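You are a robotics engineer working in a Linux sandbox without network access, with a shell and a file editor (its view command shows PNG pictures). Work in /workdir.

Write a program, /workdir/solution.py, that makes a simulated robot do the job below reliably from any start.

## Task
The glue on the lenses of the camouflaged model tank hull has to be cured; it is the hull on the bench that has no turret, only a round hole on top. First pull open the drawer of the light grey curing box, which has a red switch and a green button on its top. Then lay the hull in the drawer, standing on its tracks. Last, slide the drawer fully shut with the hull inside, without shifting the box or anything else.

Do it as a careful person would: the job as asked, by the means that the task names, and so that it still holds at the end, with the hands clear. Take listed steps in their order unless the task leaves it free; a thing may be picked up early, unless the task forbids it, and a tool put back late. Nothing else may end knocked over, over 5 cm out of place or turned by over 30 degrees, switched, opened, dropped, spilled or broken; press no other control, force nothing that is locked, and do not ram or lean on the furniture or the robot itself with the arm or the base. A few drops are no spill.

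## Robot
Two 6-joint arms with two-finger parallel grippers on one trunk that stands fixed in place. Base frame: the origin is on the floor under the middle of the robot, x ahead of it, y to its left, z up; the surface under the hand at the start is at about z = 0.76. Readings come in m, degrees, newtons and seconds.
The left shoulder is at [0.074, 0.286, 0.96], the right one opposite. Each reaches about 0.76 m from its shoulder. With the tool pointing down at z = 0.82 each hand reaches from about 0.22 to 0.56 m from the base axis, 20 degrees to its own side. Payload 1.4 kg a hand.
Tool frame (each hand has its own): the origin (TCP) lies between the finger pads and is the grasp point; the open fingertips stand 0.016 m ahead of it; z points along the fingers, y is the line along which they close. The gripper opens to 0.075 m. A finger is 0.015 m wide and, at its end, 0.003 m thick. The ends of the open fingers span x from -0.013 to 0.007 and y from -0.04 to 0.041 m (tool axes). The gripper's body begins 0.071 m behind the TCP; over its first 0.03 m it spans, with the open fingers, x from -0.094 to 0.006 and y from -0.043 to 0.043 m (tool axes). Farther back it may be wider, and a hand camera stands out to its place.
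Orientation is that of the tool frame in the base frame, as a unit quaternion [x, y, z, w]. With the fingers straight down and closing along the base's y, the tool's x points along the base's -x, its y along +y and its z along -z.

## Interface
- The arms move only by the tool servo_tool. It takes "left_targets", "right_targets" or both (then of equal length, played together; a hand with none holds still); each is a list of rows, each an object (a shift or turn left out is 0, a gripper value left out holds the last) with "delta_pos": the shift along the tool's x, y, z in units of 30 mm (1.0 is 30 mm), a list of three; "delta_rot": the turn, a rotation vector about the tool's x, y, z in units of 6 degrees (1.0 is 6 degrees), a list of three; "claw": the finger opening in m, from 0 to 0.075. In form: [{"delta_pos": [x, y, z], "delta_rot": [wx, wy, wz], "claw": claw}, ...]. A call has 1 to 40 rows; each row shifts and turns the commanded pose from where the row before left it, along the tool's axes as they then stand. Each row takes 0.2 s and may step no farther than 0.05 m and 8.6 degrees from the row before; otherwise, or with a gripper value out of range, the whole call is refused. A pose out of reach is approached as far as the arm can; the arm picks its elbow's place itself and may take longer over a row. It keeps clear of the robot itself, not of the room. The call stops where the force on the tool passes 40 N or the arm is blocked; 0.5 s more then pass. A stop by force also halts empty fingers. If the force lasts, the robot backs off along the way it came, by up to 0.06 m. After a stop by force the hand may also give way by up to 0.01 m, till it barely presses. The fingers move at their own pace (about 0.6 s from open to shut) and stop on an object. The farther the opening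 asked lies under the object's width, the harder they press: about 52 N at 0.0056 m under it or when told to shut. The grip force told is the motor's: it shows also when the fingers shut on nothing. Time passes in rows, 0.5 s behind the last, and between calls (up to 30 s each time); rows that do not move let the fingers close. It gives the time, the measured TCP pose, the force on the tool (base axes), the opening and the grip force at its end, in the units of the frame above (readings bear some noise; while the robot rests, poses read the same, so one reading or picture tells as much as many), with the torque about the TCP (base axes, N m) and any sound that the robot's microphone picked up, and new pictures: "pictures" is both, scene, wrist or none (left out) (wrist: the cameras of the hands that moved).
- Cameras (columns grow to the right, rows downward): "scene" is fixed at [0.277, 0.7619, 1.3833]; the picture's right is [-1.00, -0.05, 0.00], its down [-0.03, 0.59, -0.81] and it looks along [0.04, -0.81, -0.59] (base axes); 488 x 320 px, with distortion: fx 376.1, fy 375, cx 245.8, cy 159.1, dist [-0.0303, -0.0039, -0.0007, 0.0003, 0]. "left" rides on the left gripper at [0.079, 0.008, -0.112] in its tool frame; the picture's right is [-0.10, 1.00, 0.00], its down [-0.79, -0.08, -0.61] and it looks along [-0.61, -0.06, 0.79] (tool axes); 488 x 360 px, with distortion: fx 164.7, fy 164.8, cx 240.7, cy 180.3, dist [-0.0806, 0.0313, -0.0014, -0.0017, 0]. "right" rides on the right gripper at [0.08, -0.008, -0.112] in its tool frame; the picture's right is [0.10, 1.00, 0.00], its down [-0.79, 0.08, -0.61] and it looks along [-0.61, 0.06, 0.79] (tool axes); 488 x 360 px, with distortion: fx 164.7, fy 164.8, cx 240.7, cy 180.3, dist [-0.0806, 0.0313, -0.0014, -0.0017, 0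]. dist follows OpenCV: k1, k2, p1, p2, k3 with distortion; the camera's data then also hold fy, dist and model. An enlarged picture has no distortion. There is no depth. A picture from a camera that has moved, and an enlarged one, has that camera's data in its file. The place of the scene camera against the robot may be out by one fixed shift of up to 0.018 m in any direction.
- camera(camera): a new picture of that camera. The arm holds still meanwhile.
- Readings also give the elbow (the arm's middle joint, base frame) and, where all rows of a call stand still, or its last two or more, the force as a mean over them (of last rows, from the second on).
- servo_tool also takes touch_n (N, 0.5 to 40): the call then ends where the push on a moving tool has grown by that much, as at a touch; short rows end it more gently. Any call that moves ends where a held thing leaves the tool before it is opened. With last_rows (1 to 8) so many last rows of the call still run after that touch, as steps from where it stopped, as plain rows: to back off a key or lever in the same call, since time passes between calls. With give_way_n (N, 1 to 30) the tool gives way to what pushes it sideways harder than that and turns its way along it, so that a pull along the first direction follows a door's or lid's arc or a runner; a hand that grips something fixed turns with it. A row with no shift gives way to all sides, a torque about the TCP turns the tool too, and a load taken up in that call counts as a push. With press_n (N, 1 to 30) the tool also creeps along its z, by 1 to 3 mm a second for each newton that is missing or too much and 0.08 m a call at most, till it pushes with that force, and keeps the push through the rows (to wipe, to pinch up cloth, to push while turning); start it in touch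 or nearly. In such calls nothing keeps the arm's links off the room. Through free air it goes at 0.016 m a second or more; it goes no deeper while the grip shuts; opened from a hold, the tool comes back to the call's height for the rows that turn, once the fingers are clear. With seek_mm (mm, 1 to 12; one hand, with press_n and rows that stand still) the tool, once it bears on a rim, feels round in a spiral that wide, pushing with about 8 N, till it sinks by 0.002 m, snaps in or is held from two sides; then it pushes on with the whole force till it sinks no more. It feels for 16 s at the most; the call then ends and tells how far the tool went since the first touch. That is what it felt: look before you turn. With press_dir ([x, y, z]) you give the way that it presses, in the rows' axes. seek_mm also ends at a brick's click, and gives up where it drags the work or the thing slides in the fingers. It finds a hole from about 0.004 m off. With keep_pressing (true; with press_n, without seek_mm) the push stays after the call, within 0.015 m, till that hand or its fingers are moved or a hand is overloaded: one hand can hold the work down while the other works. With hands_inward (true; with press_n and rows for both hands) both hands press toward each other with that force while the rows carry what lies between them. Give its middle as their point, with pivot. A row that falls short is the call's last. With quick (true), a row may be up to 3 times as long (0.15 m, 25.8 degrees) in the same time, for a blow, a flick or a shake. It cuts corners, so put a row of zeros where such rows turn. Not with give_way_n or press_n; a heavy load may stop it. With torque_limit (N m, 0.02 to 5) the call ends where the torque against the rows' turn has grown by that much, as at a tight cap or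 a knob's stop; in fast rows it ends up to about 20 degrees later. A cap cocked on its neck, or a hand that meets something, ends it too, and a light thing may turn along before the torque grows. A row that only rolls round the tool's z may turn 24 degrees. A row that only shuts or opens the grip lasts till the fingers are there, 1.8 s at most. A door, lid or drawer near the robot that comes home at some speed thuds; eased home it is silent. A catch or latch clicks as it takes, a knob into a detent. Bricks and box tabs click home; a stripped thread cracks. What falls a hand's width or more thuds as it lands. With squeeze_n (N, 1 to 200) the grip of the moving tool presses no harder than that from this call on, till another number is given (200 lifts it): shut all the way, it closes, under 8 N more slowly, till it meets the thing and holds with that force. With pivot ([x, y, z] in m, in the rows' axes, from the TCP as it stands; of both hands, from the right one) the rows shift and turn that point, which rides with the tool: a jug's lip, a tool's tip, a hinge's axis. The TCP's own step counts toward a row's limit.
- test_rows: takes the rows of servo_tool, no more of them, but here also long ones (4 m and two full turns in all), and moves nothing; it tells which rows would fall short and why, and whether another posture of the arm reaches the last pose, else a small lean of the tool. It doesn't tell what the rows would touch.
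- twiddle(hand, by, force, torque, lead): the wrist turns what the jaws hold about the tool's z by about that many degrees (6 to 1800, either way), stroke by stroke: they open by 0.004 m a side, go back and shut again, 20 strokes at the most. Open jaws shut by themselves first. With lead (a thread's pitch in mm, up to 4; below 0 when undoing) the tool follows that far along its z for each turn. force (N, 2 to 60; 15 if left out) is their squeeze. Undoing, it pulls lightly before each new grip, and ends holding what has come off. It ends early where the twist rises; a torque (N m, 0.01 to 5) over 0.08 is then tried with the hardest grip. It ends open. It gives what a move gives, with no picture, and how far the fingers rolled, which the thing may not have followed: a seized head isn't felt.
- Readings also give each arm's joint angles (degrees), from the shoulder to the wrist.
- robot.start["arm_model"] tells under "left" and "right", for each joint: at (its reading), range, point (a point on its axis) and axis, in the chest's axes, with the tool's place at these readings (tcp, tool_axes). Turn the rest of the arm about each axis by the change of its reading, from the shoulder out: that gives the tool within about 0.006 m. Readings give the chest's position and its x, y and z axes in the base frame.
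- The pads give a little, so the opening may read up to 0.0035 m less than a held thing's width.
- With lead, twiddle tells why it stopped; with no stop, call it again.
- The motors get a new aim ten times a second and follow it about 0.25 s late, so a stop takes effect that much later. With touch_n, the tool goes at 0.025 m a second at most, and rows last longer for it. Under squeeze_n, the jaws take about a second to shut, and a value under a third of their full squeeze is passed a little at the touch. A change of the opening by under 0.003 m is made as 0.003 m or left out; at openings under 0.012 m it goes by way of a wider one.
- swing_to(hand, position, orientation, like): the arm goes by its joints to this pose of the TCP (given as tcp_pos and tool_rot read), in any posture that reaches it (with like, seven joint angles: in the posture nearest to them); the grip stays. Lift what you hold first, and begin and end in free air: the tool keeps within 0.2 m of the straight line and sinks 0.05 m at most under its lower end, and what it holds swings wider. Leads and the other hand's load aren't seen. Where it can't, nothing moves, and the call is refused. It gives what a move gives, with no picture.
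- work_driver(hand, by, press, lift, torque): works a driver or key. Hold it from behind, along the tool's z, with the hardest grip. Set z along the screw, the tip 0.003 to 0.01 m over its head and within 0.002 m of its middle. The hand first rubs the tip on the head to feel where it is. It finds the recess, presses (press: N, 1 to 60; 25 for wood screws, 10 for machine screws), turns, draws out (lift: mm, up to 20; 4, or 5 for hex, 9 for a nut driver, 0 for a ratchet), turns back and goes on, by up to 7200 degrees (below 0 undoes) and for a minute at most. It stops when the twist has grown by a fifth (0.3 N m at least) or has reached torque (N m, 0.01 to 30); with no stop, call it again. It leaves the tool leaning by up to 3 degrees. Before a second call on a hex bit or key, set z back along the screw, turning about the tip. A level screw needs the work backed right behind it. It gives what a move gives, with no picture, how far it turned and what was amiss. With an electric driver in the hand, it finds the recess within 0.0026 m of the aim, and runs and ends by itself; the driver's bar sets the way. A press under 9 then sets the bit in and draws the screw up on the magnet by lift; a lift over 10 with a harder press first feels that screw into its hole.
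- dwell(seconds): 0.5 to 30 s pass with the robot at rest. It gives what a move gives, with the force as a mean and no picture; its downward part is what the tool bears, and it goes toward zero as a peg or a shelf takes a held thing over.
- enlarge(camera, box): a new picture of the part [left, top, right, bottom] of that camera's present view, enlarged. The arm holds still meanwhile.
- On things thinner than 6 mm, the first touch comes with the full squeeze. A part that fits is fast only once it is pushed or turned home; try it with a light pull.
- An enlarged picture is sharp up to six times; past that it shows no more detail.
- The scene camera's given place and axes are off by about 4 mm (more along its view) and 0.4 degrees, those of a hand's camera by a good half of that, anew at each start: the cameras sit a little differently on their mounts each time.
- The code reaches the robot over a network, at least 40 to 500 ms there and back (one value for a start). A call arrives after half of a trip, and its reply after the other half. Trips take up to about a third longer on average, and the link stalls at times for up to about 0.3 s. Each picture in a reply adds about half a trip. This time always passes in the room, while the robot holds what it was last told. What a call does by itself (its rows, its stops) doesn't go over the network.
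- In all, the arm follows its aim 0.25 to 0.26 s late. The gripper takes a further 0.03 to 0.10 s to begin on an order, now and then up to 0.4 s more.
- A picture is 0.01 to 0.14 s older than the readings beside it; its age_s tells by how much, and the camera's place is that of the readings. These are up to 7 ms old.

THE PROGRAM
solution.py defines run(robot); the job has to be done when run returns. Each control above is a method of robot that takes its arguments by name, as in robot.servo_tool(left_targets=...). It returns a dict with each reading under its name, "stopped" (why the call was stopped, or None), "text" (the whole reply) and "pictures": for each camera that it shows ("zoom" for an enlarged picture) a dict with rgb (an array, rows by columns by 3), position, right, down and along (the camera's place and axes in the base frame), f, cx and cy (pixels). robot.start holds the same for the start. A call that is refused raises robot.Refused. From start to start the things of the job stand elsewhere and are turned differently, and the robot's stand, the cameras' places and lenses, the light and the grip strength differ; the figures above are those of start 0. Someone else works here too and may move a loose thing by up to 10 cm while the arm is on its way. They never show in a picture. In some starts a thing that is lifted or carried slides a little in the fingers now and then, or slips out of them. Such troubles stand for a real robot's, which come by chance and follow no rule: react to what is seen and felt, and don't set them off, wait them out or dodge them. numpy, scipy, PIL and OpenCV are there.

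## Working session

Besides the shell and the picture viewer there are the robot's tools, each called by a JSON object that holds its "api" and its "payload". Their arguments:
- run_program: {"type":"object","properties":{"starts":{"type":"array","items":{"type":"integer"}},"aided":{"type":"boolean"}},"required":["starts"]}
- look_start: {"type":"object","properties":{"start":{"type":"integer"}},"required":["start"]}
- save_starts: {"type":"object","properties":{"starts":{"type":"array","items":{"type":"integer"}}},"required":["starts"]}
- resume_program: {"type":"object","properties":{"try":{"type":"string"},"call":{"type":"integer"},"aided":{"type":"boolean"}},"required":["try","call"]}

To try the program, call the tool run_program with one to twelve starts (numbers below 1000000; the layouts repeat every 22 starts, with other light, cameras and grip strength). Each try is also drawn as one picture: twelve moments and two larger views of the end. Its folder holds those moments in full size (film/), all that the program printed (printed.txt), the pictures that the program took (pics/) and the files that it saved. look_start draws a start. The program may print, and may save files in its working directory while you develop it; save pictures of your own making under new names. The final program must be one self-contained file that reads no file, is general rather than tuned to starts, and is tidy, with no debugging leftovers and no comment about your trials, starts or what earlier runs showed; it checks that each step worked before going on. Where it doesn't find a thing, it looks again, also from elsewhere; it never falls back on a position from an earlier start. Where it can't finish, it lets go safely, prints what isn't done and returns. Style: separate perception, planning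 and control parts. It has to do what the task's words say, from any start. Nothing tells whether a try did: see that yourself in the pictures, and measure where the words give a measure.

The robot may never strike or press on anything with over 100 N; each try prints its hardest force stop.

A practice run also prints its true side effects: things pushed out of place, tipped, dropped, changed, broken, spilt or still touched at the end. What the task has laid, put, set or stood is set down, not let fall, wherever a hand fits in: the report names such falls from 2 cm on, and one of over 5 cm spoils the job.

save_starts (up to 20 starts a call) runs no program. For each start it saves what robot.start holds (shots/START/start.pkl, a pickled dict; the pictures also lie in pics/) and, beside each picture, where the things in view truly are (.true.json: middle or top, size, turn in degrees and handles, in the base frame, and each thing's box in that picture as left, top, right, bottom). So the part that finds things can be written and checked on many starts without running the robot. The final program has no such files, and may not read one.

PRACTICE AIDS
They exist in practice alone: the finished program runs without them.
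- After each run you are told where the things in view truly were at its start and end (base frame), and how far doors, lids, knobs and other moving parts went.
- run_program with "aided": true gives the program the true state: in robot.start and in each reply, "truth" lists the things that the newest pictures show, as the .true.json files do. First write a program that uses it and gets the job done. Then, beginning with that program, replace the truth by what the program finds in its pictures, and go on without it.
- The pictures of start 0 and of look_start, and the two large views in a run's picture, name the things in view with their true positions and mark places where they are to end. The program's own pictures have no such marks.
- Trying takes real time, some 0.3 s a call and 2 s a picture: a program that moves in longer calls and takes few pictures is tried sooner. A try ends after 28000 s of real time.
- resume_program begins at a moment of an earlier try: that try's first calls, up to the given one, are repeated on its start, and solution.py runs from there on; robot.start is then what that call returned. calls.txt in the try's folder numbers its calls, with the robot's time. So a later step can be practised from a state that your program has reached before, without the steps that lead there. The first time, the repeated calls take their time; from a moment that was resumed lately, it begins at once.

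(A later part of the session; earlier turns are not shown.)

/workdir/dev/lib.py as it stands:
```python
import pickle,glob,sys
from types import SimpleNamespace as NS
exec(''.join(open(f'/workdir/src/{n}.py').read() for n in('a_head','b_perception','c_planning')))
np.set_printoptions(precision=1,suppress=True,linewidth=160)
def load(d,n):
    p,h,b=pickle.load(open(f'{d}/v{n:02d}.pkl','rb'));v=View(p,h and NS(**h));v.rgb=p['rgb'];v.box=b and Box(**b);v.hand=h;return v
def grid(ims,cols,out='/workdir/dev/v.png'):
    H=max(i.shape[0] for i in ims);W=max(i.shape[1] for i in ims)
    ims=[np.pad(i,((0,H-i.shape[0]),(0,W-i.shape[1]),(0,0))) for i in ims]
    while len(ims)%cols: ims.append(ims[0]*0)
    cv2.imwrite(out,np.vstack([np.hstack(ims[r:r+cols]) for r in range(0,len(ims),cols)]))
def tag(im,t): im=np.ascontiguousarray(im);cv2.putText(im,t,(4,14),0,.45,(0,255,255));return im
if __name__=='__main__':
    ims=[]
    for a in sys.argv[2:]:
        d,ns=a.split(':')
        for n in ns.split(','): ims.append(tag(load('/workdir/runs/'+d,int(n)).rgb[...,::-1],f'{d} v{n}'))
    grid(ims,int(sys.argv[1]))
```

View /workdir/dev/v.png

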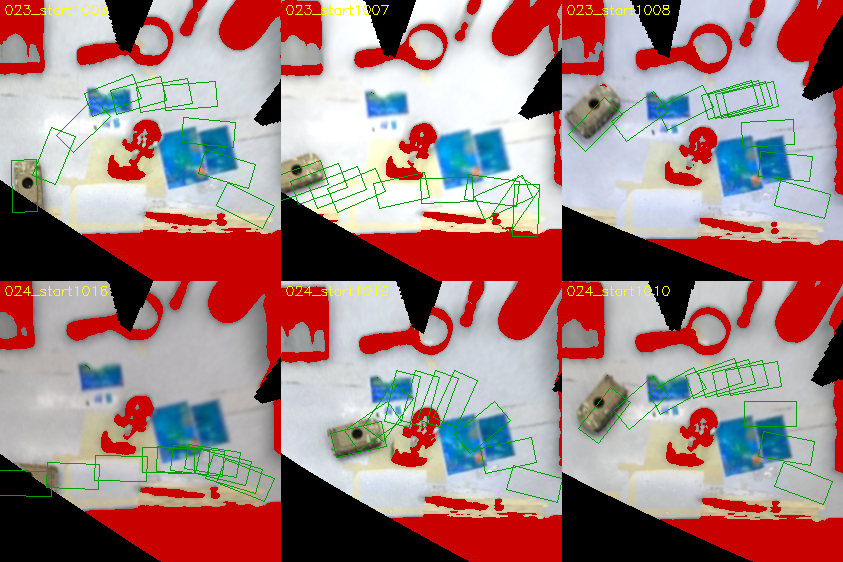

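```bash
cd /workdir && ls && wc -l src/*.py && cat src/a_head.py && cat src/b_perception.py
```

```text
__pycache__
bak
dev
pics
runs
shots
solution.py
src
start0
  108 src/a_head.py
  412 src/b_perception.py
  312 src/c_planning.py
  516 src/d_control.py
   19 src/y_hook.py
   20 src/y_hook2.py
   53 src/z_debug.py
 1440 total
"""Cure the tank hull: open the curing box's drawer, lay the hull in it and slide it shut.

The right hand works the drawer.  Where it cannot reach the hull, the left hand first sets the
hull down on a free spot of the bench that both hands reach.
"""
from dataclasses import dataclass, replace
from itertools import chain, combinations, compress, product

import cv2
import numpy as np
from scipy.spatial.transform import Rotation

# ---------------------------------------------------------------------------------------------
# Shapes of the things, in metres
# ---------------------------------------------------------------------------------------------

BENCH_Z = 0.76
UP = np.array([0.0, 0.0, 1.0])

# The box's frame: origin on the bench under its middle, x toward its back, z up.
BOX_HALF = 0.095
BOX_TOP = 0.105
BUTTON = np.array([-0.055, -0.060, 0.107])
SWITCH = np.array([-0.055, 0.065, 0.106])
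VENTS_X, VENTS_Y, VENT_HALF = (0.018, 0.074), 0.0188 * np.arange(-3, 4), 0.003
DISPLAY_Y, DISPLAY_Z = (-0.0685, -0.029), (0.074, 0.0955)
PANEL_X, PANEL_HALF, PANEL_Z = (-0.1025, -0.095), 0.092, (0.005, 0.0695)
HANDLE = np.array([-0.132, 0.0, 0.046])
HANDLE_HALF = 0.045
TRAY_HALF, TRAY_FLOOR, RAIL_TOP = 0.075, 0.012, 0.024
DRAWER_STROKE = 0.15

HULL_LENGTH, HULL_WIDTH, HULL_HEIGHT = 0.104, 0.050, 0.021
HOLE_RADIUS = 0.010

FINGERS_OPEN = 0.075
# The corners of a finger's outer side, in the tool's frame but with y counted from its pad.
FINGERTIP = np.array([[0.008, 0.004, 0.016], [-0.013, 0.004, 0.016]])
FINGER_ROOT = np.array([[0.012, 0.031, -0.060], [-0.050, 0.004, -0.070]])


def cuboid(xs, ys, zs):
    return np.array([[x, y, z] for x in xs for y in ys for z in zs])


def hull_footprint(along=2, across=2):
    return cuboid(np.linspace(-0.5, 0.5, along) * HULL_LENGTH,
                  np.linspace(-0.5, 0.5, across) * HULL_WIDTH, (0,))


def turn_z(degrees):
    cos, sin = np.cos(np.radians(degrees)), np.sin(np.radians(degrees))
    return np.array([[cos, -sin, 0], [sin, cos, 0], [0, 0, 1]])


def direction(heading):
    return turn_z(heading)[:, 0]


def nearest_heading(axis, wanted):
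    """Of the two headings along an axis, the one nearer to the wanted heading."""
    return wanted + (axis - wanted + 90) % 180 - 90


@dataclass(frozen=True)
class Box:
    """The curing box: its origin, the heading from its front to its back, the drawer's travel."""
    origin: np.ndarray
    heading: float
    travel: float = 0.0

    def place(self, points):
        return self.origin + np.asarray(points) @ turn_z(self.heading).T

    def local(self, points):
        return (np.asarray(points) - self.origin) @ turn_z(self.heading)

    @property
    def outward(self):
        return -direction(self.heading)

    @property
    def handle(self):
        return self.place(HANDLE) + self.travel * self.outward

    def over_tray(self, points, margin=0.0):
        x, y, _ = self.local(points).T
        return bool(np.all((np.abs(y) <= TRAY_HALF + margin) & (x <= 0)
                           & (x >= -BOX_HALF - self.travel - margin)))

    def ground_height(self, point):
        return self.origin[2] + TRAY_FLOOR if self.over_tray(point) else BENCH_Z

    def agrees_with(self, other):
        """Whether the two differ by no more than a look from afar may be out."""
        return (np.linalg.norm(self.origin - other.origin) < 0.035
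                and abs(self.heading - other.heading) < 4
                and abs(self.travel - other.travel) < 0.02)


@dataclass(frozen=True)
class Hull:
    """The middle of the hull's deck, and the heading and the slope of its long axis."""
    top: np.ndarray
    axis: float
    slope: float = 0.0


# ---------------------------------------------------------------------------------------------
# Perception
# ---------------------------------------------------------------------------------------------

class View:
    """One picture with its camera; for a hand's camera, set right by that hand's known tilt."""

    def __init__(self, picture, hand=None):
        self.eye = np.array(picture["position"], float)
        self.axes = np.array([picture["right"], picture["down"], picture["along"]], float)
        self.focal = np.array([picture["f"], picture.get("fy", picture["f"])], float)
        self.centre = np.array([picture["cx"], picture["cy"]], float)
        self.dist = np.array(picture.get("dist", np.zeros(5)), float)
        rgb = cv2.GaussianBlur(np.asarray(picture["rgb"], np.float32), (0, 0), 0.7) + 6
        brightness = rgb.mean(2)
        low, high = np.percentile(brightness, [70, 95])
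        white = np.median(rgb[(brightness >= low) & (brightness <= high)], 0)
        self.colour = np.log(rgb / white).astype(np.float32)
        self.light = np.log(brightness / white.mean()).astype(np.float32)
        self.seen = np.ones(brightness.shape, np.uint8)
        if hand is not None:
            self.tcp, self.tool = hand.position, hand.attitude
            self.eye = self.tcp + hand.tilt @ (self.eye - self.tcp)
            self.axes = self.axes @ hand.tilt.T
            self._hide_gripper(hand.gap)

    def _hide_gripper(self, gap):
        outside = np.vstack([FINGERTIP + [0.001, 0.001, 0.002], FINGER_ROOT])
        finger = np.vstack([outside, outside * [1, 0, 1] - [0, 0.001, 0]]) + [0, gap / 2, 0]
        body = cuboid((-0.03, 0.011), (-0.052, 0.052), (-0.064, -0.15))
        for part in (finger, finger * [1, -1, 1], body):
            self.hide(self.tcp + part @ self.tool.T)

    def hide(self, corners):
        """Leave out the part of the picture that a convex body covers."""
        cv2.fillConvexPoly(self.seen, cv2.convexHull(self.project(corners).astype(np.int32)), 0)

    def project(self, points):
        local = (np.asarray(points) - self.eye) @ self.axes.T
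        depth = np.maximum(local[..., 2], 0.3 * np.linalg.norm(local, axis=-1))
        x, y = local[..., 0] / depth, local[..., 1] / depth
        k1, k2, p1, p2, k3 = self.dist
        r2 = x * x + y * y
        radial = 1 + r2 * (k1 + r2 * (k2 + r2 * k3))
        bent = np.stack([x * radial + 2 * p1 * x * y + p2 * (r2 + 2 * x * x),
                         y * radial + 2 * p2 * x * y + p1 * (r2 + 2 * y * y)], -1)
        return self.centre + self.focal * bent

    def on_level(self, pixel, z):
        """The point at height z that a pixel shows, or None if its ray runs nearly level."""
        ideal = ((np.asarray(pixel) - self.centre) / self.focal).reshape(1, 1, 2)
        ray = np.append(cv2.undistortPoints(ideal, np.eye(3), self.dist).ravel(), 1) @ self.axes
        if ray[2] > -0.15 * np.linalg.norm(ray):
            return None
        return self.eye + ray * (z - self.eye[2]) / ray[2]

    def sample(self, image, pixels):
        pixels = pixels.astype(np.float32)
        return cv2.remap(image, pixels[..., 0], pixels[..., 1], cv2.INTER_LINEAR,
                         borderMode=cv2.BORDER_REPLICATE)

    def shows(self, pixels):
        pixels = pixels.astype(np.float32)
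        return cv2.remap(self.seen, pixels[..., 0], pixels[..., 1], cv2.INTER_NEAREST) > 0


class BenchMap:
    """A view redrawn from straight above, on a square grid at one height."""

    def __init__(self, view, middle, half, cell):
        steps = np.arange(-half, half + cell / 2, cell)
        x, y = np.meshgrid(middle[0] + steps, middle[1] + steps, indexing="ij")
        self.points = np.stack([x, y, np.full_like(x, middle[2])], -1)
        self.cell = cell
        pixels = view.project(self.points)
        self.seen = view.shows(pixels)
        self.colour = view.sample(view.colour, pixels)
        self.light = view.sample(view.light, pixels)

    def mean_over(self, image, inner, outer):
        """The mean over the seen part of a ring about each cell, and how much of it is seen."""
        steps = np.arange(-int(outer / self.cell), int(outer / self.cell) + 1) * self.cell
        radius = np.hypot(*np.meshgrid(steps, steps))
        ring = ((radius >= inner) & (radius <= outer)).astype(np.float32)
        ring /= ring.sum()
        seen = self.seen.astype(np.float32)
        share = cv2.filter2D(seen, -1, ring, borderType=cv2.BORDER_CONSTANT)
        total = cv2.filter2D(image * seen, -1, ring, borderType=cv2.BORDER_CONSTANT)
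        return total / np.maximum(share, 1e-3), share


def ramp(values, low, high):
    return np.clip((values - low) / (high - low), 0, 1)


def colour_spots(view, channel):
    """The pixels and areas of the spots in which one colour channel stands out."""
    others = np.delete(view.colour, channel, 2).max(2)
    mask = (view.colour[..., channel] - others > 0.25) & (view.light > -1.6)
    mask = cv2.morphologyEx(mask.astype(np.uint8), cv2.MORPH_CLOSE, np.ones((3, 3), np.uint8))
    count, labels = cv2.connectedComponents(mask)
    spots = []
    for label in range(1, count):
        pixels = np.argwhere(labels == label)[:, ::-1]
        outline = cv2.convexHull(pixels.astype(np.int32))
        moments = cv2.moments(outline)
        if len(pixels) >= 5 and moments["m00"] > 0:
            middle = np.array([moments["m10"], moments["m01"]]) / moments["m00"]
            spots.append((middle, len(pixels)))
    return spots


def spots_on_lid(view, channel):
    """Where the spots of one colour lie that are as large as a control on the box's top."""
    found = []
    for pixel, area in colour_spots(view, channel):
        point = view.on_level(pixel, BENCH_Z + BUTTON[2])
        if point is None:
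            continue
        corners = view.project(point + cuboid((-0.01, 0.01), (-0.01, 0.01), (-0.002, 0.002)))
        if 0.15 < area / cv2.contourArea(cv2.convexHull(corners.astype(np.float32))) < 2:
            found.append(point)
    return found


def find_box(view):
    """The box, roughly: a green button and a red switch on a plain light lid.  Else None."""
    span = np.linalg.norm(SWITCH - BUTTON)
    plain = cuboid((-0.035, -0.015, 0.005), np.linspace(-0.04, 0.04, 7), (BOX_TOP,))
    best, best_error = None, 0.2 * span
    for button in spots_on_lid(view, 1):
        for switch in spots_on_lid(view, 0):
            across = switch - button
            heading = np.degrees(np.arctan2(-across[0], across[1]))
            box = Box((button + switch - turn_z(heading) @ (BUTTON + SWITCH)) / 2, heading)
            lid = view.sample(view.colour, view.project(box.place(plain))[None])[0]
            is_plain = (np.ptp(lid, axis=1) < 0.22) & (lid.mean(1) > -0.55)
            error = abs(np.linalg.norm(across) - span)
            if is_plain.mean() > 0.7 and error < best_error:
                best, best_error = box, error
    return best


# How far out a guess at the box may be: shift (3), the hand's tilt (2), turn, the drawer's travel.
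ALL_UNSURE = np.array([0.04, 0.04, 0.015, 0.07, 0.07, 0.12, 0.1])
POSE_UNSURE = np.array([0.04, 0.04, 0.015, 0.07, 0.07, 0.12, 0.005])
NEARLY_SURE = np.array([0.01, 0.01, 0.004, 0.008, 0.008, 0.03, 0.005])


class BoxFitter:
    """Fits the box and its drawer's travel to the rims of its dark parts and to its controls."""

    PANEL = cuboid(PANEL_X, (-PANEL_HALF, PANEL_HALF), PANEL_Z)
    DISPLAY = cuboid((-BOX_HALF,), DISPLAY_Y, DISPLAY_Z)
    VENTS = [cuboid(VENTS_X, (y - VENT_HALF, y + VENT_HALF), (BOX_TOP,)) for y in VENTS_Y]

    def __init__(self, view, guess, spread):
        self.view, self.guess, self.spread = view, guess, spread
        self.spots = [[pixel for pixel, _ in colour_spots(view, channel)] for channel in (1, 0)]

    def box(self, change):
        pivot = self.view.tcp
        turn = np.degrees(change[5])
        origin = pivot + turn_z(turn) @ (self.guess.origin + change[:3] - pivot)
        return Box(origin, self.guess.heading + turn, self.guess.travel + change[6])

    @staticmethod
    def tilt(change):
        return Rotation.from_rotvec([change[3], change[4], 0]).as_matrix()

    def pixels(self, change, points, rides):
        box, pivot = self.box(change), self.view.tcp
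        points = box.place(points - np.outer(rides, [box.travel, 0, 0]))
        return self.view.project(pivot + (points - pivot) @ self.tilt(change))

    def rims(self, change):
        """Points round each dark part, which of them ride on the drawer, and outward normals."""
        parts = [(self.PANEL, 1)] + [(vent, 0) for vent in self.VENTS]
        if self.box(change).local(self.view.eye)[0] < -BOX_HALF - 0.02:
            parts.append((self.DISPLAY, 0))
        points, ahead, rides = [], [], []
        for corners, riding in parts:
            outline = self.pixels(change, corners, [riding] * len(corners)).astype(np.float32)
            ring = corners[cv2.convexHull(outline, returnPoints=False).ravel()]
            for start, end in zip(ring, np.roll(ring, -1, 0)):
                count = int(np.linalg.norm(end - start) / (0.006 if riding else 0.012)) + 1
                for share in (np.arange(count) + 0.5) / count:
                    points.append(start + share * (end - start))
                    ahead.append(points[-1] + 0.01 * (end - start))
                    rides.append(riding)
        points, rides = np.array(points), np.array(rides)
        pixels = self.pixels(change, points, rides)
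        along = self.pixels(change, np.array(ahead), rides) - pixels
        normals = along[:, ::-1] * [1, -1] / (np.linalg.norm(along, axis=1, keepdims=True) + 1e-9)
        seen = self.view.shows(np.stack([pixels - 3 * normals, pixels + 3 * normals])).all(0)
        return points[seen], rides[seen], normals[seen]

    def edges(self, pixels, normals, reach):
        """How far along each normal the picture turns from dark to light, and how clearly."""
        steps = np.arange(-reach - 1.5, reach + 1.6, 0.5)
        line = pixels[:, None] + steps[:, None] * normals[:, None]
        light = self.view.sample(self.view.light, line)
        seen = self.view.shows(line)
        inside, outside, steps = light[:, :-6], light[:, 6:], steps[3:-3]
        clear = ramp(outside - inside, 0.1, 0.8) * ramp(-inside, 0.2, 0.7)
        clear *= seen[:, :-6] & seen[:, 6:]
        rise = (np.exp(light[:, 5:-1]) - np.exp(light[:, 1:-5])) * (clear > 0.1)
        best = np.argmax(rise * (1 - 0.4 * (steps / reach) ** 2), 1)
        return steps[best], clear[np.arange(len(best)), best]

    def controls(self, change, reach):
        """The button and the switch, each paired with the nearest spot of its colour."""
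        for point, spots in zip((BUTTON, SWITCH), self.spots):
            pixel = self.pixels(change, point[None], [0])[0]
            near = min(spots, key=lambda spot: np.linalg.norm(spot - pixel), default=None)
            if near is not None and np.linalg.norm(near - pixel) < 3 * reach:
                yield point, near

    def refine(self, change):
        """The fit nearest to a first guess, its score, and the share of the panel that agrees."""
        for reach in (10, 10, 7, 5, 3, 3, 2):
            points, rides, normals = self.rims(change)
            if rides.sum() < 12:
                return change, -np.inf, 0.0
            pixels = self.pixels(change, points, rides)
            offsets, weights = self.edges(pixels, normals, reach)
            agree = weights * (np.abs(offsets) <= 1.5)
            score, panel = agree.sum(), np.mean(agree[rides == 1] > 0.1)
            goals = pixels + offsets[:, None] * normals
            for point, spot in self.controls(change, reach):
                score += 10
                points, rides = np.vstack([points, point, point]), np.append(rides, [0, 0])
                normals, goals = np.vstack([normals, np.eye(2)]), np.vstack([goals, spot, spot])
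                weights = np.append(weights, [reach, reach])

            def misses(trial):
                return ((self.pixels(trial, points, rides) - goals) * normals).sum(1)

            change = self._solve(misses, change, weights, reach / 3)
        return change, score - np.sum((change / self.spread) ** 2), panel

    def _solve(self, misses, change, weights, scale):
        """Robust Gauss-Newton steps, held toward the guess."""
        now = misses(change)
        slope = np.stack([(misses(change + step) - now) / 1e-3
                          for step in np.diag(1e-3 * self.spread)], 1)
        step = np.zeros(len(change))
        for _ in range(4):
            weighted = slope.T * weights / (1 + ((now + slope @ step) / scale) ** 2) / scale ** 2
            step = -np.linalg.solve(weighted @ slope + 4 * np.eye(len(change)),
                                    weighted @ now + 4 * change / self.spread)
        return change + step * self.spread


def fit_box(view, guess, spread):
    """The box near a guess and the hand's further tilt; None if the picture disagrees."""
    fitter = BoxFitter(view, guess, spread)
    shifts = (-0.012, 0, 0.012)
    tilts = [(0, 0)]
    if spread is not NEARLY_SURE:
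        tilts += [(0.06, 0), (-0.06, 0), (0, 0.06), (0, -0.06)]
    starts = [np.array([x, y, 0, *tilt, 0, 0]) for x in shifts for y in shifts for tilt in tilts]
    fits = [fitter.refine(start) for start in starts]
    if spread is ALL_UNSURE:
        pose = max(fits, key=lambda fit: fit[1])[0][:6]
        fits += [fitter.refine(np.append(pose, travel - guess.travel))
                 for travel in np.arange(0, DRAWER_STROKE, 0.01)]
        # The open box's dark mouth looks much like a shut panel, so one farther out counts first.
        fits = [fit for fit in fits if fit[2] > 0.75 and fitter.box(fit[0]).travel > 0.05] or fits
    change, _, panel = max(fits, key=lambda fit: fit[1])
    fit_box.last = (change, _, panel, fitter)
    return (fitter.box(change), fitter.tilt(change)) if panel > 0.5 else None


def khaki(chart):
    """How much each cell looks like the hull's paint: yellowish and darker than the bench."""
    yellow = chart.colour[..., :2].mean(2) - chart.colour[..., 2]
    red = chart.colour[..., 0] - chart.colour[..., 1]
    dark = max(0.0, np.percentile(chart.light, 88)) - chart.light
    return ramp(yellow, 0.07, 0.17) * ramp(dark, 0.12, 0.32) * (1 - ramp(red, 0.25, 0.4))


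def hull_outline(hull, eye, z):
    """The corners of a hull as seen from eye, drawn at height z."""
    corners = hull_footprint()[:, None] - np.outer([0.004, 0.75 * HULL_HEIGHT], UP)
    turn = Rotation.from_euler("ZY", [hull.axis, hull.slope], degrees=True)
    rays = hull.top + turn.apply(corners.reshape(-1, 3)) - eye
    return eye + rays * (z - eye[2]) / rays[:, 2:]


def fit_hull(view, hole, slopes):
    """The hull that best covers the khaki patch round a hole, and how well it matches (0 to 1)."""
    chart = BenchMap(view, hole, 0.09, 0.001)
    paint = khaki(chart)
    paint[np.linalg.norm(chart.points - hole, axis=2) < HOLE_RADIUS + 0.002] = 1

    def cover(hull):
        cells = (hull_outline(hull, view.eye, hole[2]) - chart.points[0, 0]) / chart.cell
        corners = cv2.convexHull((16 * cells[:, 1::-1]).astype(np.int32))
        return cv2.fillConvexPoly(np.zeros(paint.shape, np.uint8), corners, 1, shift=4)

    def gain(hull):
        return np.sum((paint - 0.5)[(cover(hull) > 0) & chart.seen])

    def best_at(slope):
        raised = 0.4 * HULL_LENGTH * abs(np.sin(np.radians(slope)))
        top = hole + (view.eye - hole) * raised / (view.eye - hole)[2]
        hull = max((Hull(top, axis, slope) for axis in range(0, 180, 6)), key=gain)
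        for _ in range(2):
            tops = top + np.outer(np.arange(-8, 9) * 0.001, direction(hull.axis))
            hull = max((replace(hull, top=shifted) for shifted in tops), key=gain)
            hull = max((replace(hull, axis=hull.axis + turn) for turn in range(-5, 6)), key=gain)
        return hull

    best = max(map(best_at, slopes), key=lambda hull: gain(hull) * (0.95 if hull.slope else 1))
    mask = cover(best)
    inside = (mask > 0) & chart.seen
    around = (cv2.dilate(mask, np.ones((25, 25), np.uint8)) > 0) & (mask == 0) & chart.seen
    if inside.sum() < 0.5 * mask.sum() or not around.any():
        return best, 0.0
    return best, paint[inside].mean() - 0.7 * paint[around].mean()


def hole_middle(view, near):
    """The middle of the dark disc at a point, or None if the dark patch there is no such disc."""
    chart = BenchMap(view, near, 2.4 * HOLE_RADIUS, 0.0005)
    radius = np.linalg.norm(chart.points - near, axis=2) / HOLE_RADIUS
    disc, deck = chart.light[radius < 0.7], chart.light[abs(radius - 1.6) < 0.3]
    dark = (chart.light < (np.median(disc) + np.median(deck)) / 2).astype(np.uint8)
    dark = cv2.morphologyEx(dark, cv2.MORPH_OPEN, np.ones((7, 7), np.uint8))
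    outlines = cv2.findContours(dark, cv2.RETR_EXTERNAL, cv2.CHAIN_APPROX_NONE)[0]
    for outline in outlines:
        if cv2.pointPolygonTest(cv2.convexHull(outline), (len(dark) / 2, len(dark) / 2), False) > 0:
            (column, row), sizes, _ = cv2.minAreaRect(outline)
            sizes = np.array(sizes) * chart.cell / (2 * HOLE_RADIUS)
            hole_middle.last = sizes
            if sizes.min() > 0.5 and sizes.max() < 1.6:
                return chart.points[0, 0] + chart.cell * np.array([row, column, 0])
    return None


def find_hull(view, middle, half, slopes=(0,)):
    """The hull within a square whose middle is at the height of its deck; else None.

    It is told from other things by the dark round hole in its khaki deck.
    """
    chart = BenchMap(view, middle, half, 0.002)
    disc, disc_seen = chart.mean_over(chart.light, 0, 0.8 * HOLE_RADIUS)
    ring, _ = chart.mean_over(chart.light, 1.3 * HOLE_RADIUS, 2 * HOLE_RADIUS)
    paint, _ = chart.mean_over(khaki(chart), 1.3 * HOLE_RADIUS, 2 * HOLE_RADIUS)
    contrast = (ring - disc) * (paint > 0.5) * (disc_seen > 0.8)
    peaks = np.argwhere((contrast > 0.8) & (contrast == cv2.dilate(contrast, np.ones((15, 15)))))
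    fits = []
    find_hull.log = []
    for peak in sorted(map(tuple, peaks), key=lambda peak: -contrast[peak])[:6]:
        hole_middle.last = None
        hole = hole_middle(view, chart.points[peak])
        if hole is not None:
            fits.append(fit_hull(view, hole, slopes))
        find_hull.log.append((chart.points[peak], contrast[peak], hole_middle.last, None if hole is None else fits[-1][1]))
    hull, match = max(fits, key=lambda fit: fit[1], default=(None, 0))
    return hull if match > 0.55 else None


def see_hull(view, box, near):
    """The hull near a point: on the bench, in the tray, or propped on one of the tray's rails."""
    hull = None
    for half in (0.16, 0.08):
        deck = np.append(near[:2], box.ground_height(near) + HULL_HEIGHT)
        by_rail = box.over_tray(near, HULL_LENGTH / 2) and abs(box.local(near)[1]) > 0.04
        hull = find_hull(view, deck, half, (0, -12, 12, -24, 24) if by_rail else (0,)) or hull
        if hull is None:
            break
        near = hull.top
    return hull


class FreeRoom:
    """The bare bench round a point: dark things are in the way, coloured sheets better avoided."""

    def __init__(self, view, middle, half, hull_at=None):
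        self.middle = middle
        self._chart = chart = BenchMap(view, middle, half, 0.002)
        self._litter = ramp(np.ptp(chart.colour, axis=2), 0.5, 0.8)
        self._to_dark = self._distance_from(chart.light < -0.7)
        foil = (chart.colour[..., 1:].max(2) - chart.colour[..., 0] > 0.3).astype(np.uint8)
        foil = cv2.morphologyEx(foil, cv2.MORPH_CLOSE, np.ones((11, 11), np.uint8)) > 0
        solid = ((chart.light < -0.4) | (khaki(chart) > 0.5)) & ~foil
        if hull_at is not None:
            solid &= np.linalg.norm(chart.points - hull_at, axis=2) > 0.75 * HULL_LENGTH
        self._to_solid = self._distance_from(solid)

    def _distance_from(self, taken):
        free = (self._chart.seen & ~taken).astype(np.uint8)
        return self._chart.cell * cv2.distanceTransform(free, cv2.DIST_L2, 5)

    def _cells(self, points):
        cells = np.rint((points[..., :2] - self._chart.points[0, 0, :2]) / self._chart.cell)
        cells = np.clip(cells.astype(int), 0, len(self._litter) - 1)
        return cells[..., 0], cells[..., 1]

    def clearance(self, points):
        return self._to_dark[self._cells(points)]

    def landing_room(self, points):
        """The clearance from all but flat foil, which takes no harm if the hull lands on it."""
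        return self._to_solid[self._cells(points)]

    def litter(self, points):
        return self._litter[self._cells(points)]
```

```bash
cd /workdir && cat src/c_planning.py && cat dev/route2.py && cat dev/build.sh
```

```text
# ---------------------------------------------------------------------------------------------
# Planning
# ---------------------------------------------------------------------------------------------

ROW_SHIFT, ROW_TURN = 0.03, 6.0     # the units of a row, in metres and degrees
DOWNWARD = np.diag([-1.0, 1.0, -1.0])
CAMERA_IN_TOOL = np.array([0.079, 0.0, -0.112])
CLEAR_SIGHT = 12        # degrees from the fingers' axis to the middle of the unobstructed picture
CRUISE_Z = BENCH_Z + BOX_TOP + 0.025
LOW_LIFT = 0.045        # clears the tray's rails; a hull that slips from so low seldom turns over
HIGH_LIFT = 0.075       # clears the small things on the bench
STAGING_TILTS = (26, 13, 0)     # a tilt stretches the left arm's reach toward the drawer
TAKING_HEADING = 75     # from the box's heading: the middle of the right wrist's easy range
GRASP_OFFSETS = (0, -0.016, 0.016, -0.028, 0.028, -0.038, 0.038)    # along the hull
GRASP_LEANS = (0, -6, 6, -12, 12)
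HANDLE_LEAN = -12       # keeps the gripper off the box's front


def attitude(heading, tilt=0.0, lean=0.0):
    """Fingers down, closing across the heading; tilted toward the heading, leant to its left."""
    return Rotation.from_euler("ZYX", [heading, -tilt, lean], degrees=True).as_matrix() @ DOWNWARD


def attitude_angles(tool):
    return Rotation.from_matrix(tool @ DOWNWARD).as_euler("ZYX", degrees=True) * [1, -1, 1]


class Arm:
    """One arm's kinematics, to tell which poses it reaches."""

    def __init__(self, start, side):
        model = start["arm_model"][side]
        chest, axes = np.array(start["chest position"]), np.array(start["chest axes"])
        limits = np.radians(np.array(model["range"]) - np.array(model["at"])[:, None])
        moves = limits[:, 1] > limits[:, 0]
        self.limits = limits[moves] + np.radians([3, -3])
        self.points = chest + np.array(model["point"])[moves] @ axes
        self.axes = np.array(model["axis"])[moves] @ axes
        self.axes /= np.linalg.norm(self.axes, axis=1, keepdims=True)
        self.tcp = chest + np.array(model["tcp"]) @ axes
        self.tool = Rotation.from_matrix((np.array(model["tool_axes"]) @ axes).T)

    def bearing(self, position):
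        """The heading from the shoulder to a point."""
        offset = np.asarray(position) - self.points[0]
        return np.degrees(np.arctan2(offset[..., 1], offset[..., 0]))

    def _forward(self, joints):
        turn, shift = Rotation.identity(len(joints)), np.zeros((len(joints), 3))
        points, axes = [], []
        for point, axis, angles in zip(self.points, self.axes, joints.T):
            points.append(turn.apply(point) + shift)
            axes.append(turn.apply(axis))
            turn = turn * Rotation.from_rotvec(np.outer(angles, axis))
            shift = points[-1] - turn.apply(point)
        tcp = turn.apply(self.tcp) + shift
        columns = [np.hstack([np.cross(axis, tcp - point), 0.2 * axis])
                   for point, axis in zip(points, axes)]
        return tcp, turn * self.tool, np.stack(columns, 2)

    def reaches(self, positions, tools):
        """For each pose, whether the joints can take it."""
        positions, tools = np.array(positions), Rotation.from_matrix(np.array(tools))
        joints = np.zeros((len(positions), len(self.axes)))
        swing = np.radians(self.bearing(positions) - self.bearing(self.tcp))
        joints[:, 0] = swing * self.axes[0, 2]
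        joints[:, -1] = self.limits[-1].mean()
        for _ in range(30):
            tcp, tool, slope = self._forward(joints)
            miss = np.hstack([positions - tcp, 0.2 * (tools * tool.inv()).as_rotvec()])
            across = slope.transpose(0, 2, 1)
            step = np.linalg.solve(across @ slope + 1e-4 * np.eye(len(self.axes)),
                                   across @ miss[..., None])[..., 0]
            step /= np.maximum(1, np.abs(step).max(1, keepdims=True) / 0.3)
            joints = np.clip(joints + step, *self.limits.T)
        return np.linalg.norm(miss, axis=1) < 0.001


def stretched(arm, reaches, position, tool):
    """A pose whose fingers are swung outward by as much as it takes to come within reach."""
    outward = direction(arm.bearing(position))
    swings = np.outer(range(0, 31, 3), np.cross(outward, UP))
    tools = Rotation.from_rotvec(swings, degrees=True).as_matrix() @ tool
    usable = reaches([position + 0.02 * UP + 0.008 * outward] * len(tools), tools)
    return position, tools[np.argmax(usable)]


def straight_rows(start, end, pace, turn_pace):
    """The rows that lead from one pose to another, by pace metres and turn_pace degrees at most."""
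    angles = attitude_angles(start[1])
    shift, turn = end[0] - start[0], attitude_angles(end[1]) - angles
    count = int(max(np.linalg.norm(shift) / pace, np.linalg.norm(turn) / turn_pace)) + 1
    tools = [attitude(*(angles + turn * step / count)) for step in range(count + 1)]
    rows = []
    for before, after in zip(tools, tools[1:]):
        rotation = Rotation.from_matrix(before.T @ after).as_rotvec(degrees=True)
        rows.append({"delta_pos": (before.T @ shift / count / ROW_SHIFT).tolist(),
                     "delta_rot": (rotation / ROW_TURN).tolist()})
    return rows


def look_pose(target, heading, slant, distance):
    """The hand's pose from which its camera sees a target, slant degrees from straight above."""
    sight = np.sin(np.radians(slant)) * direction(heading) - np.cos(np.radians(slant)) * UP
    tool = attitude(heading, slant - CLEAR_SIGHT)
    return target - distance * sight - tool @ CAMERA_IN_TOOL, tool


def bench_point(arm, heading, distance):
    return np.append(arm.points[0][:2], BENCH_Z) + distance * direction(heading)


def rest_pose(arm):
    heading = 10 * np.sign(arm.points[0][1])
    return bench_point(arm, heading, 0.28) + 0.22 * UP, attitude(heading, 15)


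def search_poses(arm):
    """Poses that between them show the bench on this arm's side."""
    for distance, slant in ((0.33, 27), (0.58, 48)):
        for heading in (0, -30, 30):
            yield look_pose(bench_point(arm, heading, distance), heading, slant, 0.4)


def box_look_poses(arm, box):
    """Poses that show the box's top and the drawer's panel together."""
    target = box.place([-BOX_HALF - 0.3 * box.travel, 0, 0.07])
    from_side = abs(arm.bearing(target) - box.heading) > 30
    heading = arm.bearing(target) if from_side else box.heading
    slant, distance = (55, 0.45) if from_side else (43 + 30 * box.travel, 0.28 + 0.7 * box.travel)
    for farther, steeper in ((0, 0), (0.05, 6)):
        yield look_pose(target, heading, slant - steeper, distance + farther)


def tray_middle(box):
    """Where the hull is to stand: a little nearer to the low panel than to the box's front."""
    return box.place([-BOX_HALF - 0.535 * box.travel, 0, TRAY_FLOOR])


def tray_heading(box, heading):
    """The heading across the tray to which the right hand turns most easily from its own."""
    return nearest_heading(box.heading + 90, heading + 45)


def stands_in_tray(box, hull):
    corners = hull.top + hull_footprint() @ turn_z(hull.axis).T
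    return box.over_tray(corners, 0.002)


def box_clearance(box, points):
    """How far the nearest of some points is from the box, its panel, its handle and its rails."""
    front, face = -BOX_HALF - box.travel, PANEL_X[0] - box.travel
    solids = [(-BOX_HALF, BOX_HALF, 0, BOX_HALF, BOX_TOP),
              (face, front, 0, PANEL_HALF, PANEL_Z[1]),
              (HANDLE[0] - box.travel - 0.005, face, 0, HANDLE_HALF, HANDLE[2] + 0.005),
              (front, -BOX_HALF, TRAY_HALF, TRAY_HALF + 0.005, RAIL_TOP)]
    local = box.local(points)
    local[..., 1] = np.abs(local[..., 1])
    gaps = [np.linalg.norm(local - np.clip(local, [near, inner, -1], [far, outer, top]), axis=-1)
            for near, far, inner, outer, top in solids]
    return np.min(gaps, axis=(0, -1))


def gripper_surface(opening):
    """Points on the outside of the gripper and its camera, in the tool's frame."""
    finger = np.linspace(np.linspace(*FINGERTIP, 5), np.linspace(*FINGER_ROOT, 5), 9).reshape(-1, 3)
    finger[:, 1] += opening / 2
    body = cuboid(np.linspace(-0.094, 0, 5), (-0.043, 0, 0.043), (-0.071,))
    camera = cuboid((0.06, 0.1), (-0.025, 0.025), (-0.095,))
    return np.vstack([finger, finger * [1, -1, 1], body, camera])


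def grip_height(ground, tool, opening=HULL_WIDTH):
    """The TCP's height when the fingertips touch the ground."""
    return ground - (gripper_surface(opening) @ tool[2]).min()


def above(point, tool, height):
    """The place at a height over a point from which it lies midway between the fingers."""
    back = UP - tool[:, 1] * tool[2, 1]
    return point + back * height / back[2]


@dataclass(frozen=True)
class Grasp:
    position: np.ndarray
    tool: np.ndarray
    opening: float
    tilt: float
    hover: float        # raised by this much, the fingertips clear the hull
    style: tuple

    def raised(self, height):
        return above(self.position, self.tool, height), self.tool

    def corrected(self, before, now):
        """The same grasp after a second look at the hull; None if the two looks differ much."""
        shift, turn = (now.top - before.top) * [1, 1, 0], nearest_heading(now.axis - before.axis, 0)
        if np.linalg.norm(shift) > 0.012 or abs(turn) > 10:
            return None
        position = before.top + shift + turn_z(turn) @ (self.position - before.top)
        return replace(self, position=position, tool=turn_z(turn) @ self.tool)


def rank_grasps(box, hull, heading, tilts, failed):
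    """Grasps across the hull that keep clear of the box, the plainest first, failed styles last.

    tilts gives a merit for each tilt that may be used.
    """
    first = nearest_heading(hull.axis, heading)
    headings = (first, first - 180 * np.sign(first - heading))
    rated = []
    for style in product((0, 1), GRASP_OFFSETS, GRASP_LEANS):
        flipped, along, lean = style
        middle = hull.top + along * direction(headings[flipped]) - HULL_HEIGHT / 2 * UP
        ground = box.ground_height(middle)
        hover = hull.top[2] - ground + 0.014 + 0.0007 * abs(hull.slope)
        plainness = -0.001 * flipped - 0.12 * abs(along) - 0.0004 * abs(lean)
        for tilt, opening in product(tilts, (FINGERS_OPEN, 0.066)):
            tool = attitude(headings[flipped], tilt, lean)
            position = above(middle, tool, grip_height(ground, tool, opening) - middle[2])
            clear = box_clearance(box, position + gripper_surface(opening) @ tool.T)
            merit = min(clear, 0.015) + plainness + tilts[tilt] + 0.3 * opening
            if clear > 0.003:
                grasp = Grasp(position, tool, opening, tilt, hover, style)
                rated.append((merit - 0.006 * failed.count(style), grasp))
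    return [grasp for _, grasp in sorted(rated, key=lambda pair: -pair[0])]


def route_to_tray(arm, reaches, box, start, heading, offset):
    """Poses that carry the hull, held at an offset, round the panel's end and in over a rail."""
    across = tray_heading(box, heading)
    grip = grip_height(0, DOWNWARD)
    points = [(tray_middle(box) + (grip + LOW_LIFT - TRAY_FLOOR) * UP, across)]
    if not box.over_tray(start):
        x, y, _ = box.local(start)
        lane = np.sign(y) * (PANEL_HALF + np.hypot(HULL_LENGTH, HULL_WIDTH) / 2 + 0.02)
        corner = box.place([x, y if abs(y) > abs(lane) else lane, grip + LOW_LIFT])
        entry = box.place([box.local(tray_middle(box))[0], lane, grip + LOW_LIFT + 0.005])
        points = [(corner, heading), (entry, across)] + points
    return [stretched(arm, reaches, point - turn_z(turned) @ offset, attitude(turned))
            for point, turned in points]


def staging_area(arm, box):
    """The middle of the bench's part beside the open drawer, on this arm's side."""
    side = np.sign(box.local(arm.points[0])[1])
    beside = box.place([PANEL_X[0] - box.travel - 0.034, side * (PANEL_HALF + 0.07), 0])
    return np.append(beside[:2], BENCH_Z)


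@dataclass(frozen=True)
class Spot:
    position: np.ndarray
    heading: float
    merit: float


def choose_spot(reaches, box, room, bearing, tilt):
    """Where a hand with this tilt can set the hull down with room for both grippers; else None."""
    steps = np.arange(-0.07, 0.0701, 0.007)
    places = room.middle + cuboid(steps, steps, (0,))
    tips = cuboid((-0.008, 0.008), (-FINGERS_OPEN / 2, FINGERS_OPEN / 2), (0,))
    footprint = np.vstack([hull_footprint(12, 6), tips])
    spots = []
    for heading in bearing + np.arange(-60, 61, 12):
        giving = attitude(heading, tilt)
        taking = attitude(nearest_heading(heading, box.heading + TAKING_HEADING))
        tcps = places + grip_height(0, giving) * UP
        covered = places[:, None] + footprint @ turn_z(heading).T
        grippers = [tcps[:, None] + gripper_surface(FINGERS_OPEN) @ t.T for t in (giving, taking)]
        clear = np.minimum(room.clearance(covered).min(1),
                           box_clearance(box, np.concatenate([covered, *grippers], 1)) - 0.008)
        merits = (np.minimum(clear, 0.025) - 0.02 * room.litter(covered).mean(1)
                  - 0.15 * np.linalg.norm(places - room.middle, axis=1))
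        spots += [Spot(tcp, heading, merit) for tcp, merit in zip(tcps, merits)]
    spots.sort(key=lambda spot: -spot.merit)
    for first in range(0, 1000, 200):
        batch = spots[first:first + 200]
        usable = reaches([spot.position + (HIGH_LIFT + 0.015) * UP for spot in batch],
                         [attitude(spot.heading, tilt) for spot in batch])
        if usable.any():
            return batch[np.argmax(usable)]
    return None


def routes_to_spot(arm, reaches, start, end, tilt):
    """The straight route and those along a lane well within reach, as four (x, y, heading) each."""
    height = grip_height(BENCH_Z, attitude(0, tilt)) + LOW_LIFT
    xs = end[0] + np.arange(-0.03, 0.25, 0.01)
    ys = np.interp((0.1, 0.25, 0.4, 0.55, 0.65, 0.75, 0.85), (0, 1), (start[1], end[1]))
    stops = [[x, y, arm.bearing([x, y, 0]) + skew] for x, skew, y in product(xs, (0, -30, -55), ys)]
    usable = reaches([np.array([x + 0.015, y, height]) for x, y, _ in stops],
                     [attitude(heading, tilt) for _, _, heading in stops])
    lanes = [[start, stops[lane + enter], stops[lane + leave], end]
             for lane in range(0, len(stops), len(ys))
             for enter, leave in combinations(range(len(ys)), 2)
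             if usable[lane + enter] and usable[lane + leave]]
    return np.array([np.linspace(start, end, 4), *lanes])


def barest_route(room, routes, offset):
    """The route on which a slip of the hull, held at an offset, harms least; the lift it needs."""
    steps = np.linspace(routes[:, :-1], routes[:, 1:], 15, axis=2)[..., None, :]
    cos, sin = np.cos(np.radians(steps[..., 2])), np.sin(np.radians(steps[..., 2]))
    x, y, _ = (hull_footprint(6, 3) + offset).T
    rooms = room.landing_room(steps[..., :2] + np.stack([cos * x - sin * y, sin * x + cos * y], -1))
    lengths = np.linalg.norm(np.diff(routes[..., :2], axis=1), axis=2)
    best = np.argmin(np.sum(lengths * (1.03 - ramp(rooms, 0, 0.025).mean((2, 3))), 1))
    under_way = np.linalg.norm(steps[best, :, :, 0, :2] - routes[best, -1, :2], axis=-1) > 0.06
    return routes[best], LOW_LIFT if np.all(rooms[best][under_way] > 0.01) else HIGH_LIFT

import sys,re,time; sys.path.insert(0,'/workdir/dev')
from lib import *
arm=Arm(pickle.load(open('/workdir/shots/0/start.pkl','rb')),'left')
ims=[]
for d in sys.argv[2:]:
    log=open(f'/workdir/runs/{d}/log.txt').read()
    n=int(re.findall(r'find_hull v(\d+)',log[log.index('choose_spot'):])[0])-1
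    v=load('/workdir/runs/'+d,n); mid=v.box.place([-0.17,0.37,0]); mid[2]=BENCH_Z
    r=np.array([float(x) for x in re.findall(r'-?\d+\.?\d*',re.findall(r'(?:lane_to_spot|barest_route) (.*\])',log)[0])])
    s0,e0=r[:3]*[.001,.001,1],r[-3:]*[.001,.001,1]
    room=FreeRoom(v,mid,0.28,np.append(s0[:2],BENCH_Z)); ch=room._chart
    f=turn_z(arm.bearing(v.tcp)); skew=f.T@v.hand['tilt']@f
    def reaches(ps,ts): return arm.reaches(ps,[(turn_z(arm.bearing(p))@skew@turn_z(arm.bearing(p)).T).T@t for p,t in zip(ps,ts)])
    im=(v.sample(np.ascontiguousarray(v.rgb[...,::-1]),v.project(ch.points))*ch.seen[...,None]).astype(np.uint8)
    im[(room._to_solid==0)&ch.seen]=(0,0,200); im=np.ascontiguousarray(im)
    pts,lift=barest_route(room,routes_to_spot(arm,reaches,s0,e0,26),np.zeros(3)); print(d,(pts*[1000,1000,1]).round().astype(int).tolist(),lift)
    for a,b in zip(pts,pts[1:]):
        for q in np.linspace(a,b,4):
            c=(np.append(q[:2],0)+hull_footprint()@turn_z(q[2]).T-ch.points[0,0])/ch.cell
            cv2.polylines(im,[c[[0,1,3,2]][:,1::-1].astype(np.int32)],True,(0,160,0))
    ims.append(tag(im[::-1,::-1],d))
grid(ims,int(sys.argv[1]))
#!/bin/bash
cd /workdir
if [ "$1" = final ]; then cat src/[a-d]_*.py | grep -v "fit_box.last\|hole_middle.last\|find_hull.log" > solution.py; else cat src/[a-d]_*.py src/z_debug.py > solution.py; fi
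python -m py_compile solution.py && wc -l solution.py
```

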